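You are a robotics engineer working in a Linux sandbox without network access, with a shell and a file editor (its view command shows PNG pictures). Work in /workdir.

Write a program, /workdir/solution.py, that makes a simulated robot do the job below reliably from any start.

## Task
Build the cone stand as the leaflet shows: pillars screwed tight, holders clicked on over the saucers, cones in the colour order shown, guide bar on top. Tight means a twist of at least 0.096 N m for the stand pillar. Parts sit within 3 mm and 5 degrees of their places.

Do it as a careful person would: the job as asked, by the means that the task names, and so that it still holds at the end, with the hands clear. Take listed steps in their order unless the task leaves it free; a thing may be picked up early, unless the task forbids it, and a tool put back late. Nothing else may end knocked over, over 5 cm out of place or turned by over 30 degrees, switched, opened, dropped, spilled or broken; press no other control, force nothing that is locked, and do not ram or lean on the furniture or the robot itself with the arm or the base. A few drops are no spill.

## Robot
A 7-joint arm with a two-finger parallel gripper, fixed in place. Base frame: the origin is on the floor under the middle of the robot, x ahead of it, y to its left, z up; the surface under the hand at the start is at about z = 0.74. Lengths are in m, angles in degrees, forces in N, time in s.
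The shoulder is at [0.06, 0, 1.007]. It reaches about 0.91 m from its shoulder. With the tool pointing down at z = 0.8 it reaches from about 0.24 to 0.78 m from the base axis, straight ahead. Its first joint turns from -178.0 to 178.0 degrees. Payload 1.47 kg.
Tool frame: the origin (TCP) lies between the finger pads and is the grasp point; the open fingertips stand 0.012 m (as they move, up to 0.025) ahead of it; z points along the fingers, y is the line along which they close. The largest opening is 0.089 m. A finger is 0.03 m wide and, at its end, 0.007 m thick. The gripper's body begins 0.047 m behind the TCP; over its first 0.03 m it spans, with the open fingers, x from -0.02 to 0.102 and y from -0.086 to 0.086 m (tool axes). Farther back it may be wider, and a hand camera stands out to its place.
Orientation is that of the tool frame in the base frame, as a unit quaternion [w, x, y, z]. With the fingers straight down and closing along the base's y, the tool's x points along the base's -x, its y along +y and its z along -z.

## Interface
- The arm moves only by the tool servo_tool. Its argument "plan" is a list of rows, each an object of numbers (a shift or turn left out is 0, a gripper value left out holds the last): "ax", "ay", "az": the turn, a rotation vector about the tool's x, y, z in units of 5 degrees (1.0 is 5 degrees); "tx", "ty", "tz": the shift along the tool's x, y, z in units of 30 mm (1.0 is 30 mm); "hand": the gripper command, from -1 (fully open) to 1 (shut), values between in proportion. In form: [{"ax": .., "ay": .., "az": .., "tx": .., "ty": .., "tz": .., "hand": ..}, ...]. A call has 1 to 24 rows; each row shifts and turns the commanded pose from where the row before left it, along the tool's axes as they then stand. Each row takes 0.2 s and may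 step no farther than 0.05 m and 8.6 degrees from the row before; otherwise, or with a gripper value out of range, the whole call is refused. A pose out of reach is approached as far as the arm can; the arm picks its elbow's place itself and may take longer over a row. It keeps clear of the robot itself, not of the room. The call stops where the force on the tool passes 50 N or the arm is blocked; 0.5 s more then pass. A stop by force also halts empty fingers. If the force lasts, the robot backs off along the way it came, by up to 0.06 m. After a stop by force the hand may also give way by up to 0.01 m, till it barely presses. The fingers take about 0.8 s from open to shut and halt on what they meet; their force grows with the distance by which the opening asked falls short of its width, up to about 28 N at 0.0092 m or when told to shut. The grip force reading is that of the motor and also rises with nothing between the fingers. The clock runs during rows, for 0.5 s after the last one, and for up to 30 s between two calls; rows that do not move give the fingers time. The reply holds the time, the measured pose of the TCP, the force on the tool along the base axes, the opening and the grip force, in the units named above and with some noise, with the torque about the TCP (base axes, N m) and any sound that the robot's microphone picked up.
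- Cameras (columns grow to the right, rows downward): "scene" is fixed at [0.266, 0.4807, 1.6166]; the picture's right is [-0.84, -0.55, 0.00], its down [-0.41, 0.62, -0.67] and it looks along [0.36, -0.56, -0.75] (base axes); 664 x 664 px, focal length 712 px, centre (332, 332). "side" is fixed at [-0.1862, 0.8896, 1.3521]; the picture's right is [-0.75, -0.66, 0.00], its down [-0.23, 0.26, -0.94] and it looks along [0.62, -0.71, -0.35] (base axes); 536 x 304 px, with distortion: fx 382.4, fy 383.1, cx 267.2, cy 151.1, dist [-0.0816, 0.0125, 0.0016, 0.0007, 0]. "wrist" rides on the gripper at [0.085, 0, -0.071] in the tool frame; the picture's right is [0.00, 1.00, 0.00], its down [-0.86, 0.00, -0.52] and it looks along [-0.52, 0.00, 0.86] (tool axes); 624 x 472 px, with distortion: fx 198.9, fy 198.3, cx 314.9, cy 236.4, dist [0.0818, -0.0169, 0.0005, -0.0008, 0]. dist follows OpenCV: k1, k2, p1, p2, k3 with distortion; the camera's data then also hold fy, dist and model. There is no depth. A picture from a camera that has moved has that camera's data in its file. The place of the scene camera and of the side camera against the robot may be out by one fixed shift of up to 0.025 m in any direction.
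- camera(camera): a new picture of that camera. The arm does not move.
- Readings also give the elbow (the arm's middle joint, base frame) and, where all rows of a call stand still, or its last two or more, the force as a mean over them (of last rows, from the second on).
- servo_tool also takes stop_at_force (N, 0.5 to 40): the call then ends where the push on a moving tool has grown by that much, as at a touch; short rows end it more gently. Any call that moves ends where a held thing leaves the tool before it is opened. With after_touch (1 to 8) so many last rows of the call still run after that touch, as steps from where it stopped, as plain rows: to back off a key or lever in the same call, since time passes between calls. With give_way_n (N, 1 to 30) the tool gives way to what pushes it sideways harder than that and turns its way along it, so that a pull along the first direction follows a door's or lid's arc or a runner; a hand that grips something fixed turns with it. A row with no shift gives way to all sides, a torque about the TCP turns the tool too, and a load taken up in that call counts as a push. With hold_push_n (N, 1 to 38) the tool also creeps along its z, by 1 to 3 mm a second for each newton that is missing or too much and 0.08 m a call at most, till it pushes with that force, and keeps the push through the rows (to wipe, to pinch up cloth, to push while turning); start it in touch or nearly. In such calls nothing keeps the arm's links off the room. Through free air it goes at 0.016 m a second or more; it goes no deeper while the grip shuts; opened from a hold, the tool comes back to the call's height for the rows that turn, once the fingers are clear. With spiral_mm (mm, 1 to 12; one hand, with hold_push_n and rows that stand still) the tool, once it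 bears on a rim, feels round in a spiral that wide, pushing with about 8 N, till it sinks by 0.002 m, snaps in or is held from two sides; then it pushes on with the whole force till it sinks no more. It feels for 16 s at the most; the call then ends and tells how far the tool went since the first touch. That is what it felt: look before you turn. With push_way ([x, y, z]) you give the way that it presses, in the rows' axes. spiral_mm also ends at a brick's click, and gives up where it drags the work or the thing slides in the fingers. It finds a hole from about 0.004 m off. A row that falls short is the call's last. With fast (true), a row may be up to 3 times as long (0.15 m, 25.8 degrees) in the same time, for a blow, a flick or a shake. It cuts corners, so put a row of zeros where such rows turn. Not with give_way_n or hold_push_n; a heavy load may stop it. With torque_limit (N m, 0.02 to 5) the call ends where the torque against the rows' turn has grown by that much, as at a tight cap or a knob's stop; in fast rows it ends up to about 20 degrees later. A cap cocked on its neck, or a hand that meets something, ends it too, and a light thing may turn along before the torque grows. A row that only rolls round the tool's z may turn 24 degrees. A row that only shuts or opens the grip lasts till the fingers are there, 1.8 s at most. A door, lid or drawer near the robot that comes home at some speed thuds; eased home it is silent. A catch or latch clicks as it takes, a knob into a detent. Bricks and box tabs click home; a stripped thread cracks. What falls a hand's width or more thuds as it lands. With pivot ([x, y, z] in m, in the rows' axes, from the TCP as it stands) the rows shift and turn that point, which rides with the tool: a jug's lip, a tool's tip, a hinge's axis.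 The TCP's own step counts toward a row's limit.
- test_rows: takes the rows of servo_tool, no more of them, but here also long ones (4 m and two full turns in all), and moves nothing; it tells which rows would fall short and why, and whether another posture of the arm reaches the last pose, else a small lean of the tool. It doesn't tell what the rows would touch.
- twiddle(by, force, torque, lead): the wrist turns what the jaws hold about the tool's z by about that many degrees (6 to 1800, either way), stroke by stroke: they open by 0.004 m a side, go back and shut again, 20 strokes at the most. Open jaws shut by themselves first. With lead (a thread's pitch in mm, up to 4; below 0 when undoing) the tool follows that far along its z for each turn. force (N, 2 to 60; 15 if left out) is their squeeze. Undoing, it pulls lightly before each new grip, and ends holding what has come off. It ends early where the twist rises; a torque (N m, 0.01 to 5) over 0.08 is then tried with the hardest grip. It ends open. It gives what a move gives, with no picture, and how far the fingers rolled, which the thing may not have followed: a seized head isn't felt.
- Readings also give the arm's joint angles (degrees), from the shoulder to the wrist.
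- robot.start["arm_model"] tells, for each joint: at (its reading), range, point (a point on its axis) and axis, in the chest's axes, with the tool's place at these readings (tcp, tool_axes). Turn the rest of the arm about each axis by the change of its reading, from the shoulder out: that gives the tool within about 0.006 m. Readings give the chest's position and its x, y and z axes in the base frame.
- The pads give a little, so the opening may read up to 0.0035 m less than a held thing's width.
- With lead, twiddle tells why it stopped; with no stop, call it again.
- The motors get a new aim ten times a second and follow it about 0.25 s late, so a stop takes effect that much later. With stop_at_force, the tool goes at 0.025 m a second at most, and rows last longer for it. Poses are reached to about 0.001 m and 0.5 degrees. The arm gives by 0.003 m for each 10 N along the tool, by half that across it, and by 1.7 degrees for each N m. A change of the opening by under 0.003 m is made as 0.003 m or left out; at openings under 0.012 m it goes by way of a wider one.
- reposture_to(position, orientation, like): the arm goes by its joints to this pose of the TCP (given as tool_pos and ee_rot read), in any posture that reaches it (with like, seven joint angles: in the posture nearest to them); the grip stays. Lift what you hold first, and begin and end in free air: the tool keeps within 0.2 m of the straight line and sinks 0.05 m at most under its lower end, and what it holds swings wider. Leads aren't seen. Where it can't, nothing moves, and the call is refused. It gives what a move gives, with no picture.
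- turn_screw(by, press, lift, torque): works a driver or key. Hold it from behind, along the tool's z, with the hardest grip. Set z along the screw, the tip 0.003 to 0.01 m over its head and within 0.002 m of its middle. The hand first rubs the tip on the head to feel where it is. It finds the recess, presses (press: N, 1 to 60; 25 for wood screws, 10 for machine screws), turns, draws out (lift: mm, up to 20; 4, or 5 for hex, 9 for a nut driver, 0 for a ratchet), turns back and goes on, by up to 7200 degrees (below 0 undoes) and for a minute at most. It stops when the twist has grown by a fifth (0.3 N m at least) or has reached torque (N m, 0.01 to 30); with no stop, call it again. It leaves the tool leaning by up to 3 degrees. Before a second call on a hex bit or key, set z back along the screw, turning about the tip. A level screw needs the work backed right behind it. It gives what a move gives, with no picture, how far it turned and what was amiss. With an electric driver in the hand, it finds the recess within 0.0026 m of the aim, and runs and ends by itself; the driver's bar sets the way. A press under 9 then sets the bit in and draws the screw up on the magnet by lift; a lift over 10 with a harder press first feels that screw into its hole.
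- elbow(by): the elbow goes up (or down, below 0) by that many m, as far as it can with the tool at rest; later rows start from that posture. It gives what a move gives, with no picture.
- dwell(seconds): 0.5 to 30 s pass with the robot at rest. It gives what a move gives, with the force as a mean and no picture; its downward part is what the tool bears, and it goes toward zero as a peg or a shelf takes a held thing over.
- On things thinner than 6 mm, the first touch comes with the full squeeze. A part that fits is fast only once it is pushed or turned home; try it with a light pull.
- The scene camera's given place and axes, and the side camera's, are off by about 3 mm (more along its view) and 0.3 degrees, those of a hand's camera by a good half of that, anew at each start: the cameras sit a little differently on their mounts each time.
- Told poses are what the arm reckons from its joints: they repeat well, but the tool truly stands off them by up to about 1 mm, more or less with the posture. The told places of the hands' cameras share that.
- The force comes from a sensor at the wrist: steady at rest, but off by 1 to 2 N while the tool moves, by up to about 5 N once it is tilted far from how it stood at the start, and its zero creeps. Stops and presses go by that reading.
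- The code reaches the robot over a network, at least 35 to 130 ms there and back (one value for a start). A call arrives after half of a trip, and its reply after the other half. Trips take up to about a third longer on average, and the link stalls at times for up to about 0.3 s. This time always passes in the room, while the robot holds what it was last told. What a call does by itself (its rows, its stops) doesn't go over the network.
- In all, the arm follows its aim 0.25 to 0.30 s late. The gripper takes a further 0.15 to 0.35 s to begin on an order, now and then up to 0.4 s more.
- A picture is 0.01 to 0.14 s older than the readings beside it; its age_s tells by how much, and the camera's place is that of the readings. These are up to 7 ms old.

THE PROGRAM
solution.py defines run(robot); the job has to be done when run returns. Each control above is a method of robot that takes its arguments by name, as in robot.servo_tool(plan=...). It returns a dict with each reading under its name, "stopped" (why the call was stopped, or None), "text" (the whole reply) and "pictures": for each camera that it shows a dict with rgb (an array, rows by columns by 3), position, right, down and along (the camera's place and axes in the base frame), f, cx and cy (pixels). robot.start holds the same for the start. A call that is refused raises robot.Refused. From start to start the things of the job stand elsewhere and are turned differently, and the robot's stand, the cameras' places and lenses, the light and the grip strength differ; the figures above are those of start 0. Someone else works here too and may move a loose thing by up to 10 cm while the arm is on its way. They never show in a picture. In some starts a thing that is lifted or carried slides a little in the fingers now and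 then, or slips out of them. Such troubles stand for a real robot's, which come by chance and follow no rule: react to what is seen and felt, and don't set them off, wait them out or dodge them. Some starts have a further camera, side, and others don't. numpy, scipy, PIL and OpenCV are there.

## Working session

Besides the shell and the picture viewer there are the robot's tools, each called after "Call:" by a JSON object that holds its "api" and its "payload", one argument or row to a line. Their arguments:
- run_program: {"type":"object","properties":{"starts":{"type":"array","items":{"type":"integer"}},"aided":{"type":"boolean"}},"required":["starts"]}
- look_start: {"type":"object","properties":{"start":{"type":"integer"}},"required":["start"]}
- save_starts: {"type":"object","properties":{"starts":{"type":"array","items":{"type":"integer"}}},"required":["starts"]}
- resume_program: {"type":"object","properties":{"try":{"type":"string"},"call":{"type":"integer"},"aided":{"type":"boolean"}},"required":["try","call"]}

Start 0 reads:
clock: 0.0
tool_pos: [0.2789, -0.3145, 1.0315]
ee_rot: [0.001, 0.0, 1.0, 0.0]
force: [0.0, 0.0, 0.0]
wrist_torque: [0.0, 0.0, 0.0]
width: 0.0889
grasp_force: 0.0
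joint angles: [-54.8, -18.5, -0.4, 125.1, -0.1, 73.4, 124.9]
elbow: [0.035, 0.0351, 1.301]
chest position: [-0.0001, -0.0, 1.007]
chest axes: [[1.0, 0.0004, 0.0], [-0.0004, 1.0, 0.0], [0.0, 0.0, 1.0]]
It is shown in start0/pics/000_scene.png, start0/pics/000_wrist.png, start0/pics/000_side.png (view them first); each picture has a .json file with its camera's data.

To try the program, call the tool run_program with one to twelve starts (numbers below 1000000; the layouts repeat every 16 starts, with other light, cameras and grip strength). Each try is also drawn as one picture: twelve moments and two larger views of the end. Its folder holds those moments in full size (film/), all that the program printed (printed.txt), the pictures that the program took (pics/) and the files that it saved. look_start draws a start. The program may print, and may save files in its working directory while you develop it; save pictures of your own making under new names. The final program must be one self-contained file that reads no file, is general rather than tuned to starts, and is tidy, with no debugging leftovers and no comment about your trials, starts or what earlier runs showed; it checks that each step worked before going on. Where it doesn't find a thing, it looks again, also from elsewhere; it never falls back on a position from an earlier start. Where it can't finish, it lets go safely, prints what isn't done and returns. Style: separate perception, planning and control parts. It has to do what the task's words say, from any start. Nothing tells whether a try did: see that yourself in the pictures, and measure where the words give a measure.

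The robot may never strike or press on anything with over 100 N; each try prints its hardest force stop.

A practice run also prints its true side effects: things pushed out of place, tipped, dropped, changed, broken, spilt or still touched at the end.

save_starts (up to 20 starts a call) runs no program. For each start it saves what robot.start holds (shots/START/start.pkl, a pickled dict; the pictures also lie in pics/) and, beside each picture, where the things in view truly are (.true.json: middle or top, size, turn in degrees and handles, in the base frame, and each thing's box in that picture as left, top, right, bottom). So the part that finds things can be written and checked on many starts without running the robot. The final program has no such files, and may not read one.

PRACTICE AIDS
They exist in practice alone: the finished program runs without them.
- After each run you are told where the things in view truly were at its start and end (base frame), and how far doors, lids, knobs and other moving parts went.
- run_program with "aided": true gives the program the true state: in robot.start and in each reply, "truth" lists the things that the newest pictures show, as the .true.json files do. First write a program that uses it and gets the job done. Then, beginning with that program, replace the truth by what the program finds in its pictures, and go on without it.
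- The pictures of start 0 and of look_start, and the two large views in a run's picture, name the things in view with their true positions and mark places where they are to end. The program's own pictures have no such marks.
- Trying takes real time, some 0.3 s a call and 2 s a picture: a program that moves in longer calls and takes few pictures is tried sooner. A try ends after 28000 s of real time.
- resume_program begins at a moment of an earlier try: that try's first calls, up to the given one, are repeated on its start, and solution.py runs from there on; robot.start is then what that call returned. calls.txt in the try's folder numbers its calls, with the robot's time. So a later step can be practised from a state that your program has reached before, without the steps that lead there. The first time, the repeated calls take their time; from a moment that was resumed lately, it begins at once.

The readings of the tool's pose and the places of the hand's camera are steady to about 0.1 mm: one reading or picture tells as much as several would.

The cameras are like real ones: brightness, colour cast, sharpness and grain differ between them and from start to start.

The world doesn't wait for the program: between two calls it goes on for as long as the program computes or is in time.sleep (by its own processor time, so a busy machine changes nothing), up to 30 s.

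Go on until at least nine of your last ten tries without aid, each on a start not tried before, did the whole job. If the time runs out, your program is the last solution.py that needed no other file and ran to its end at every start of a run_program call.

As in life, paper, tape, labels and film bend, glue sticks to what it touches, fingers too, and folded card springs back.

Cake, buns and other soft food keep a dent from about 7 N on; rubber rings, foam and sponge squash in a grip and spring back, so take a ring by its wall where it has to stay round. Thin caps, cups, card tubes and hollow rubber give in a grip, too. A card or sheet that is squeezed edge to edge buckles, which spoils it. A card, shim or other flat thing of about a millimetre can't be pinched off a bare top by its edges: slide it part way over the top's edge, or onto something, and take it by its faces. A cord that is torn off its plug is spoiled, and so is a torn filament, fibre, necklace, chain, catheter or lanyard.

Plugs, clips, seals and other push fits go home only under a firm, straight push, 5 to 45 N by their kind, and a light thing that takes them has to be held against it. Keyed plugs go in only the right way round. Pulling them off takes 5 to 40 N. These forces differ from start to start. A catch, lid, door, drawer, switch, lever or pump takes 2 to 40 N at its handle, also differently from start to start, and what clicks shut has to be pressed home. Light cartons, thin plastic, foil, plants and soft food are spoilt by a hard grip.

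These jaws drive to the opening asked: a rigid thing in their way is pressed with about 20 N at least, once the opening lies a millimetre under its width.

```bash
cd /workdir; ls -laR . | head -50; cat start0/pics/*.json; nproc; free -g; python3 -V
```

```text
.:
total 16
drwxr-xr-x  4 agent agent 4096 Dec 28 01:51 .
drwxr-xr-x 22 root  root  4096 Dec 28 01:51 ..
drwxr-xr-x  2 agent agent 4096 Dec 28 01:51 pics
drwxr-xr-x  3 agent agent 4096 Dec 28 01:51 start0

./pics:
total 8
drwxr-xr-x 2 agent agent 4096 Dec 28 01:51 .
drwxr-xr-x 4 agent agent 4096 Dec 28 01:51 ..

./start0:
total 12
drwxr-xr-x 3 agent agent 4096 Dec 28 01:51 .
drwxr-xr-x 4 agent agent 4096 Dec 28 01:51 ..
drwxr-xr-x 2 agent agent 4096 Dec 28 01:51 pics

./start0/pics:
total 1264
drwxr-xr-x 2 agent agent   4096 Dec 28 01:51 .
drwxr-xr-x 3 agent agent   4096 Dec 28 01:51 ..
-rw-r--r-- 1 agent agent    198 Jan  1  1970 000_scene.json
-rw-r--r-- 1 agent agent 608134 Jan  1  1970 000_scene.png
-rw-r--r-- 1 agent agent    278 Jan  1  1970 000_side.json
-rw-r--r-- 1 agent agent 256847 Jan  1  1970 000_side.png
-rw-r--r-- 1 agent agent    274 Jan  1  1970 000_wrist.json
-rw-r--r-- 1 agent agent 404136 Jan  1  1970 000_wrist.png
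{"position": [0.266, 0.4807, 1.6166], "right": [-0.8364, -0.5482, 0.0], "down": [-0.4091, 0.6242, -0.6656], "along": [0.3649, -0.5567, -0.7463], "f": 712.1, "cx": 332.0, "cy": 332.0, "age_s": 0.026}{"position": [-0.1862, 0.8896, 1.3521], "right": [-0.7535, -0.6574, 0.0], "down": [-0.2302, 0.2639, -0.9367], "along": [0.6158, -0.7058, -0.3502], "f": 382.4, "cx": 267.2, "cy": 151.1, "fy": 383.1, "dist": [-0.0816, 0.0125, 0.0016, 0.0007, 0], "model": "radial", "age_s": 0.044}{"position": [0.1956, -0.3147, 1.1024], "right": [-0.0013, 1.0, -0.0004], "down": [0.8554, 0.0013, 0.518], "along": [0.518, 0.0003, -0.8554], "f": 198.9, "cx": 314.9, "cy": 236.4, "fy": 198.3, "dist": [0.0818, -0.0169, 0.0005, -0.0008, 0], "model": "radial", "age_s": 0.027}2
               total        used        free      shared  buff/cache   available
Mem:               3           0           3           0           0           3
Swap:              0           0           0
Python 3.13.15
```

View /workdir/start0/pics/000_scene.png

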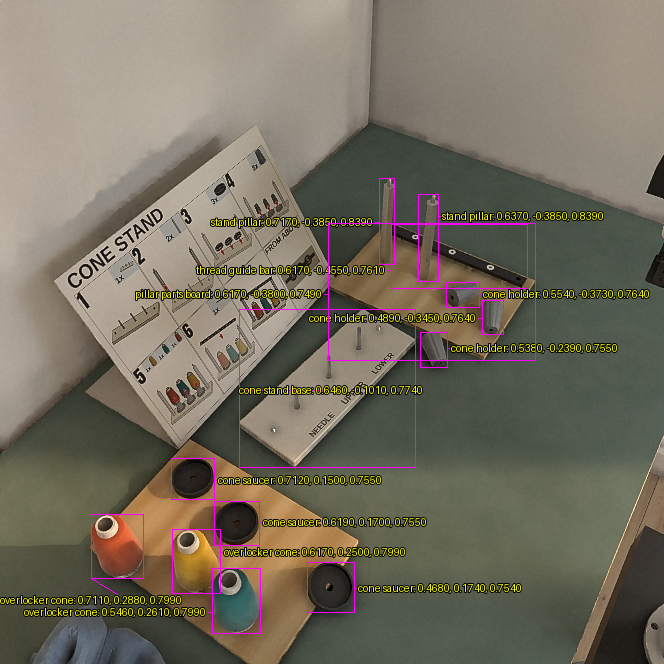

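View /workdir/start0/pics/000_wrist.png

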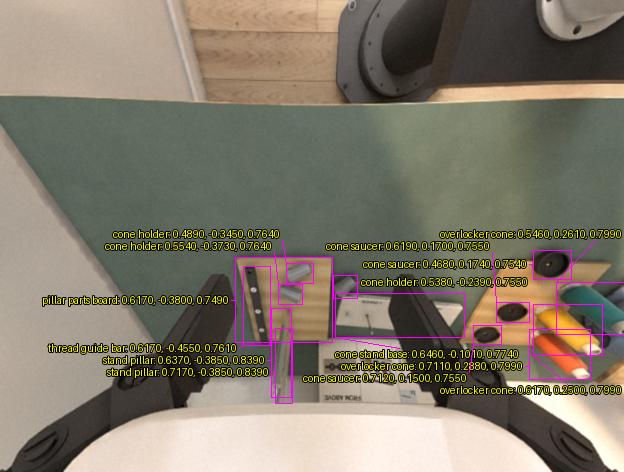

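View /workdir/start0/pics/000_side.png

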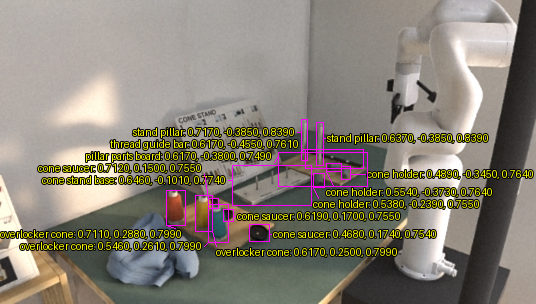

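Call:
{"api": "save_starts", "payload": {
  "starts": [0,1,2,3,4,5,6,7,8,9,10,11,12,13,14,15]
}}

```text
shots/0: start.pkl, pics/000_scene.true.json, pics/000_wrist.true.json, pics/000_side.true.json
shots/1: start.pkl, pics/000_scene.true.json, pics/000_wrist.true.json, pics/000_side.true.json
shots/2: start.pkl, pics/000_scene.true.json, pics/000_wrist.true.json, pics/000_side.true.json
shots/3: start.pkl, pics/000_scene.true.json, pics/000_wrist.true.json, pics/000_side.true.json
shots/4: start.pkl, pics/000_scene.true.json, pics/000_wrist.true.json, pics/000_side.true.json
shots/5: start.pkl, pics/000_scene.true.json, pics/000_wrist.true.json, pics/000_side.true.json
shots/6: start.pkl, pics/000_scene.true.json, pics/000_wrist.true.json, pics/000_side.true.json
shots/7: start.pkl, pics/000_scene.true.json, pics/000_wrist.true.json, pics/000_side.true.json
shots/8: start.pkl, pics/000_scene.true.json, pics/000_wrist.true.json, pics/000_side.true.json
shots/9: start.pkl, pics/000_scene.true.json, pics/000_wrist.true.json, pics/000_side.true.json
shots/10: start.pkl, pics/000_scene.true.json, pics/000_wrist.true.json, pics/000_side.true.json
shots/11: start.pkl, pics/000_scene.true.json, pics/000_wrist.true.json, pics/000_side.true.json
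shots/12: start.pkl, pics/000_scene.true.json, pics/000_wrist.true.json, pics/000_side.true.json
shots/13: start.pkl, pics/000_scene.true.json, pics/000_wrist.true.json, pics/000_side.true.json
shots/14: start.pkl, pics/000_scene.true.json, pics/000_wrist.true.json, pics/000_side.true.json
shots/15: start.pkl, pics/000_scene.true.json, pics/000_wrist.true.json, pics/000_side.true.json
```

```bash
cd /workdir; ls -la shots/0 shots/0/pics; cat shots/0/pics/000_scene.true.json; python3 -c "
import pickle
s=pickle.load(open('shots/0/start.pkl','rb'))
for k,v in s.items():
    if k=='pictures':
        for c,p in v.items(): print(c,{a:(b.shape if a=='rgb' else b) for a,b in p.items()})
    else: print(k,repr(v))
"; pip list 2>/dev/null
```

```text
shots/0:
total 2648
drwxr-xr-x  3 agent agent    4096 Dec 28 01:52 .
drwxr-xr-x 18 agent agent    4096 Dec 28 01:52 ..
drwxr-xr-x  2 agent agent    4096 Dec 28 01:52 pics
-rw-r--r--  1 agent agent 2698377 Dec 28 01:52 start.pkl

shots/0/pics:
total 1268
drwxr-xr-x 2 agent agent   4096 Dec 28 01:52 .
drwxr-xr-x 3 agent agent   4096 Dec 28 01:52 ..
-rw-r--r-- 1 agent agent    198 Jan  1  1970 000_scene.json
-rw-r--r-- 1 agent agent 611196 Jan  1  1970 000_scene.png
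-rw-r--r-- 1 agent agent   2456 Jan  1  1970 000_scene.true.json
-rw-r--r-- 1 agent agent    278 Jan  1  1970 000_side.json
-rw-r--r-- 1 agent agent 244713 Jan  1  1970 000_side.png
-rw-r--r-- 1 agent agent   2457 Jan  1  1970 000_side.true.json
-rw-r--r-- 1 agent agent    274 Jan  1  1970 000_wrist.json
-rw-r--r-- 1 agent agent 402001 Jan  1  1970 000_wrist.png
-rw-r--r-- 1 agent agent   2457 Jan  1  1970 000_wrist.true.json
{"time_s": 0.0, "things": [{"name": "cone stand base", "centre": [0.646, -0.101, 0.774], "size": [0.3, 0.11, 0.068], "yaw": -96.0, "tilt": 0, "foot_top_z": [0.74, 0.808], "box": [239, 309, 415, 467]}, {"name": "cone saucer", "centre": [0.468, 0.174, 0.754], "size": [0.058, 0.058, 0.012], "yaw": -169.0, "tilt": 17, "foot_top_z": [0.738, 0.77], "box": [307, 562, 354, 612]}, {"name": "overlocker cone", "centre": [0.711, 0.288, 0.799], "size": [0.055, 0.055, 0.1], "yaw": -75.0, "tilt": 0, "foot_top_z": [0.749, 0.849], "box": [91, 514, 143, 578]}, {"name": "cone saucer", "centre": [0.619, 0.17, 0.755], "size": [0.058, 0.058, 0.012], "yaw": -109.0, "tilt": 0, "foot_top_z": [0.749, 0.761], "box": [214, 501, 259, 545]}, {"name": "overlocker cone", "centre": [0.546, 0.261, 0.799], "size": [0.055, 0.055, 0.1], "yaw": 91.0, "tilt": 0, "foot_top_z": [0.749, 0.849], "box": [212, 568, 260, 633]}, {"name": "cone saucer", "centre": [0.712, 0.15, 0.755], "size": [0.058, 0.058, 0.012], "yaw": 90.0, "tilt": 0, "foot_top_z": [0.749, 0.761], "box": [171, 458, 214, 499]}, {"name": "overlocker cone", "centre": [0.617, 0.25, 0.799], "size": [0.055, 0.055, 0.1], "yaw": 90.0, "tilt": 0, "foot_top_z": [0.749, 0.849], "box": [172, 529, 220, 593]}, {"name": "thread guide bar", "centre": [0.617, -0.455, 0.761], "size": [0.28, 0.02, 0.008], "yaw": 0.0, "tilt": 0, "foot_top_z": [0.757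, 0.765], "box": [391, 224, 527, 288]}, {"name": "stand pillar", "centre": [0.637, -0.385, 0.839], "size": [0.017, 0.02, 0.18], "yaw": 90.0, "tilt": 0, "foot_top_z": [0.749, 0.929], "box": [418, 194, 438, 281]}, {"name": "stand pillar", "centre": [0.717, -0.385, 0.839], "size": [0.017, 0.02, 0.18], "yaw": 90.0, "tilt": 0, "foot_top_z": [0.749, 0.929], "box": [379, 178, 394, 264]}, {"name": "cone holder", "centre": [0.554, -0.373, 0.764], "size": [0.035, 0.035, 0.05], "yaw": -87.0, "tilt": 96, "foot_top_z": [0.743, 0.785], "box": [446, 282, 479, 307]}, {"name": "cone holder", "centre": [0.489, -0.345, 0.764], "size": [0.035, 0.035, 0.05], "yaw": -175.0, "tilt": 96, "foot_top_z": [0.74, 0.788], "box": [482, 300, 503, 334]}, {"name": "cone holder", "centre": [0.538, -0.239, 0.755], "size": [0.035, 0.035, 0.05], "yaw": 45.0, "tilt": 96, "foot_top_z": [0.731, 0.779], "box": [420, 332, 447, 367]}, {"name": "pillar parts board", "centre": [0.617, -0.38, 0.749], "size": [0.21, 0.3, 0.018], "yaw": -90.0, "tilt": 0, "foot_top_z": [0.74, 0.758], "box": [328, 223, 535, 360]}]}stopped None
text 'clock: 0.0\ntool_pos: [0.2789, -0.3145, 1.0315]\nee_rot: [0.001, 0.0, 1.0, 0.0]\nforce: [0.0, 0.0, 0.0]\nwrist_torque: [0.0, 0.0, 0.0]\nwidth: 0.0889\ngrasp_force: 0.0\njoint angles: [-54.8, -18.5, -0.4, 125.1, -0.1, 73.4, 124.9]\nelbow: [0.035, 0.0351, 1.301]\nchest position: [-0.0001, -0.0, 1.007]\nchest axes: [[1.0, 0.0004, 0.0], [-0.0004, 1.0, 0.0], [0.0, 0.0, 1.0]]'
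clock 0.0
tool_pos [0.2789, -0.3145, 1.0315]
ee_rot [0.001, 0.0, 1.0, 0.0]
force [0.0, 0.0, 0.0]
wrist_torque [0.0, 0.0, 0.0]
width 0.0889
grasp_force 0.0
joint angles [-54.8, -18.5, -0.4, 125.1, -0.1, 73.4, 124.9]
elbow [0.035, 0.0351, 1.301]
chest position [-0.0001, -0.0, 1.007]
chest axes [[1.0, 0.0004, 0.0], [-0.0004, 1.0, 0.0], [0.0, 0.0, 1.0]]
scene {'position': array([0.266 , 0.4807, 1.6166]), 'right': array([-0.8364, -0.5482,  0.    ]), 'down': array([-0.4091,  0.6242, -0.6656]), 'along': array([ 0.3649, -0.5567, -0.7463]), 'f': 712.1, 'cx': 332.0, 'cy': 332.0, 'age_s': 0.026, 'rgb': (664, 664, 3)}
wrist {'position': array([ 0.1956, -0.3147,  1.1024]), 'right': array([-1.3e-03,  1.0e+00, -4.0e-04]), 'down': array([0.8554, 0.0013, 0.518 ]), 'along': array([ 5.180e-01,  3.000e-04, -8.554e-01]), 'f': 198.9, 'cx': 314.9, 'cy': 236.4, 'fy': 198.3, 'dist': array([ 0.0818, -0.0169,  0.0005, -0.0008,  0.    ]), 'model': 'radial', 'age_s': 0.027, 'rgb': (472, 624, 3)}
side {'position': array([-0.1862,  0.8896,  1.3521]), 'right': array([-0.7535, -0.6574,  0.    ]), 'down': array([-0.2302,  0.2639, -0.9367]), 'along': array([ 0.6158, -0.7058, -0.3502]), 'f': 382.4, 'cx': 267.2, 'cy': 151.1, 'fy': 383.1, 'dist': array([-0.0816,  0.0125,  0.0016,  0.0007,  0.    ]), 'model': 'radial', 'age_s': 0.044, 'rgb': (304, 536, 3)}
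arm_model {'at': [-54.79, -18.55, -0.36, 125.09, -0.06, 73.42, 124.87], 'range': [[-175.0, 175.0], [-116.0, 118.0], [-175.0, 175.0], [-3.0, 181.0], [-175.0, 175.0], [-95.0, 178.0], [-175.0, 175.0]], 'point': [[0.06, 0.0, 0.0], [0.06, 0.0, 0.0], [0.0063, 0.0762, 0.2778], [0.0347, 0.0353, 0.2945], [0.235, -0.2522, 0.2712], [0.235, -0.2522, 0.2712], [0.2786, -0.3145, 0.1743]], 'axis': [[0.0, 0.0, 1.0], [0.817, 0.5766, 0.0], [-0.1834, 0.2599, 0.9481], [0.8205, 0.5717, 0.002], [0.5485, -0.7862, -0.2848], [0.8203, 0.572, 0.0009], [0.0011, 0.0001, -1.0]], 'slides': [False, False, False, False, False, False, False], 'tcp': [0.2788, -0.3145, 0.0245], 'tool_axes': [[-1.0, -0.0003, -0.0011], [-0.0003, 1.0, 0.0001], [0.0011, 0.0001, -1.0]]}
```

View /workdir/shots/0/pics/000_scene.png

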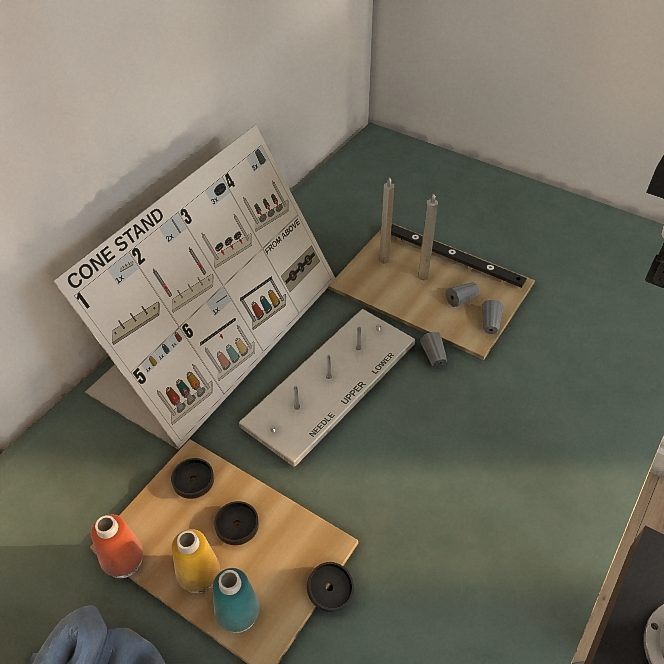

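```bash
cd /workdir; mkdir -p v; cat > tools.py <<'E'
import numpy as np, cv2, pickle, json, glob, sys
from PIL import Image
def load(s): return pickle.load(open(f'/workdir/shots/{s}/start.pkl','rb'))
def truth(s,cam='scene'): return json.load(open(f'/workdir/shots/{s}/pics/000_{cam}.true.json'))['things']
def save(name,rgb): Image.fromarray(np.ascontiguousarray(rgb)).save('/workdir/v/'+name+'.png')
def zoom(rgb,x0,y0,x1,y1,k): return cv2.resize(rgb[y0:y1,x0:x1],None,fx=k,fy=k,interpolation=cv2.INTER_CUBIC)
def grid(ims,n):
    h=max(i.shape[0] for i in ims); w=max(i.shape[1] for i in ims)
    R=(len(ims)+n-1)//n
    o=np.zeros((R*h,n*w,3),np.uint8)
    for k,i in enumerate(ims):
        if i.ndim==2: i=np.dstack([i]*3)
        o[k//n*h:k//n*h+i.shape[0],k%n*w:k%n*w+i.shape[1]]=i
    return o
E
python3 -c "
from tools import *
s=load(0); save('a',zoom(s['pictures']['scene']['rgb'],40,110,350,460,4))
for g in range(4):
    ims=[]
    for k in range(4*g,4*g+4):
        im=load(k)['pictures']['scene']['rgb'].copy(); cv2.putText(im,str(k),(5,25),0,1,(255,0,0),2); ims.append(im)
    save('g%d'%g,grid(ims,2))
for k in range(16):
    s=load(k); print(k,s['tool_pos'],s['ee_rot'],s['chest position'],s['joint angles'],{c:(p['rgb'].shape[:2],p['f'],p['position'].round(2).tolist()) for c,p in s['pictures'].items()})
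"
```

```text
0 [0.2789, -0.3145, 1.0315] [0.001, 0.0, 1.0, 0.0] [-0.0001, -0.0, 1.007] [-54.8, -18.5, -0.4, 125.1, -0.1, 73.4, 124.9] {'scene': ((664, 664), 712.1, [0.27, 0.48, 1.62]), 'wrist': ((472, 624), 198.9, [0.2, -0.31, 1.1]), 'side': ((304, 536), 382.4, [-0.19, 0.89, 1.35])}
1 [0.2897, -0.2453, 1.0129] [0.0, -0.001, 1.0, 0.0] [-0.0002, 0.0, 1.0071] [-47.4, -27.7, 0.4, 135.5, 0.2, 72.1, 132.8] {'scene': ((664, 664), 897.6, [-0.12, 0.86, 1.65]), 'wrist': ((472, 624), 198.9, [0.21, -0.25, 1.08]), 'side': ((304, 536), 382.4, [-0.13, 1.5, 1.33])}
2 [0.3972, -0.2781, 1.0899] [0.001, 0.0, 1.0, 0.0] [-0.0, -0.0, 1.0071] [-32.6, -8.2, -6.4, 105.6, -0.8, 82.4, 141.2] {'scene': ((664, 664), 597.3, [-0.02, -0.53, 1.4]), 'wrist': ((472, 624), 198.9, [0.31, -0.28, 1.16]), 'side': ((304, 536), 382.4, [-0.05, 0.69, 1.14])}
3 [0.3672, 0.1364, 1.0915] [0.0, -0.001, 1.0, 0.0] [-0.0002, 0.0001, 1.0069] [68.2, -34.0, -31.5, 121.8, -17.0, 88.2, -138.2] {'scene': ((664, 664), 597.8, [0.34, 0.62, 1.54]), 'wrist': ((472, 624), 198.9, [0.28, 0.14, 1.16]), 'side': ((304, 536), 382.4, [-0.14, 1.37, 1.51])}
4 [0.4127, 0.2102, 1.0696] [0.0, 0.002, 1.0, 0.0] [-0.0002, -0.0, 1.0072] [59.9, -14.9, -25.3, 113.9, -6.4, 79.7, -143.4] {'scene': ((664, 664), 608.8, [-0.0, -0.51, 1.39]), 'wrist': ((472, 624), 198.9, [0.33, 0.21, 1.14]), 'side': ((304, 536), 382.4, [-0.16, 0.99, 1.26])}
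5 [0.3958, 0.3084, 1.0509] [0.001, -0.001, 1.0, 0.0] [0.0001, 0.0001, 1.0069] [42.3, -4.7, 0.2, 108.3, 0.0, 76.3, -137.6] {'scene': ((664, 664), 632.9, [0.1, -0.6, 1.53]), 'wrist': ((472, 624), 198.9, [0.31, 0.31, 1.12]), 'side': ((304, 536), 382.4, [0.08, 0.7, 1.1])}
6 [0.3626, 0.1469, 1.0906] [0.0, -0.001, 1.0, 0.0] [0.0001, 0.0001, 1.0071] [87.5, -41.5, -41.0, 120.9, -25.8, 92.5, -126.8] {'scene': ((664, 664), 912.2, [0.04, 0.98, 1.63]), 'wrist': ((472, 624), 198.9, [0.28, 0.15, 1.16]), 'side': ((304, 536), 382.4, [-0.71, 1.61, 1.76])}
7 [0.4755, 0.2184, 1.0596] [0.0, 0.0, 1.0, 0.0] [-0.0001, 0.0001, 1.0071] [28.2, -2.0, -0.5, 104.0, 0.0, 78.0, -152.2] {'scene': ((664, 664), 680.8, [0.28, -0.4, 1.7]), 'wrist': ((472, 624), 198.9, [0.39, 0.22, 1.13]), 'side': ((304, 536), 382.4, [-0.54, 1.34, 1.21])}
8 [0.4354, -0.1572, 1.0322] [0.001, 0.001, 1.0, 0.0] [-0.0001, -0.0001, 1.007] [-41.7, -14.6, 16.9, 120.8, 4.4, 73.2, 153.5] {'scene': ((664, 664), 592.5, [0.14, 0.61, 1.55]), 'wrist': ((472, 624), 198.9, [0.35, -0.16, 1.1]), 'side': ((304, 536), 382.4, [-0.1, -0.58, 1.27])}
9 [0.4452, -0.0779, 1.078] [0.0, -0.001, 1.0, -0.001] [-0.0, 0.0001, 1.0069] [-32.0, -17.6, 17.4, 115.7, 5.2, 81.1, 163.7] {'scene': ((664, 664), 614.3, [0.19, 0.46, 1.62]), 'wrist': ((472, 624), 198.9, [0.36, -0.08, 1.15]), 'side': ((304, 536), 365.2, [0.31, 0.83, 1.16])}
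10 [0.4104, -0.214, 1.0802] [0.0, 0.0, 1.0, 0.0] [-0.0002, 0.0002, 1.0069] [-40.5, -13.4, 8.0, 112.2, 1.8, 81.0, 146.9] {'scene': ((664, 664), 679.8, [0.15, 0.49, 1.62]), 'wrist': ((472, 624), 198.9, [0.33, -0.21, 1.15]), 'side': ((304, 536), 382.4, [0.08, 1.14, 1.37])}
11 [0.3819, -0.2675, 1.0644] [0.0, 0.001, 1.0, 0.0] [0.0002, 0.0001, 1.007] [-37.0, -11.8, -2.4, 113.5, -0.5, 78.4, 140.9] {'scene': ((664, 664), 681.6, [0.09, 0.6, 1.38]), 'wrist': ((472, 624), 198.9, [0.3, -0.27, 1.14]), 'side': ((304, 536), 382.4, [-0.37, 1.19, 1.56])}
12 [0.3667, 0.0072, 1.1039] [0.0, 0.0, 1.0, 0.001] [-0.0, 0.0001, 1.0069] [76.7, -55.4, -40.9, 121.1, -33.7, 103.8, -138.6] {'scene': ((664, 664), 767.1, [0.19, 0.73, 1.38]), 'wrist': ((472, 624), 198.9, [0.28, 0.01, 1.17]), 'side': ((304, 536), 382.4, [-0.64, 1.69, 1.64])}
13 [0.4988, 0.0364, 1.045] [0.0, 0.0, 1.0, 0.0] [-0.0001, 0.0, 1.0069] [91.8, -33.5, -68.7, 110.6, -31.2, 84.0, -149.5] {'scene': ((664, 664), 625.1, [0.25, -0.63, 1.52]), 'wrist': ((472, 624), 198.9, [0.41, 0.04, 1.12]), 'side': ((304, 536), 382.4, [0.03, 0.55, 1.16])}
14 [0.3276, 0.3093, 1.0286] [0.0, 0.0, 1.0, 0.0] [-0.0001, 0.0, 1.007] [47.6, -13.4, 1.4, 120.8, 0.3, 72.6, -131.2] {'scene': ((664, 664), 673.1, [0.32, 0.61, 1.6]), 'wrist': ((472, 624), 198.9, [0.24, 0.31, 1.1]), 'side': ((304, 536), 382.4, [-0.03, 1.12, 1.16])}
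15 [0.4352, 0.3103, 1.0601] [0.0, 0.001, 1.0, 0.0] [-0.0, 0.0002, 1.0069] [37.5, 1.4, 2.2, 100.1, -0.1, 78.6, -140.3] {'scene': ((664, 664), 626.0, [0.17, -0.4, 1.6]), 'wrist': ((472, 624), 198.9, [0.35, 0.31, 1.13]), 'side': ((304, 536), 382.4, [0.01, 0.78, 1.27])}
```

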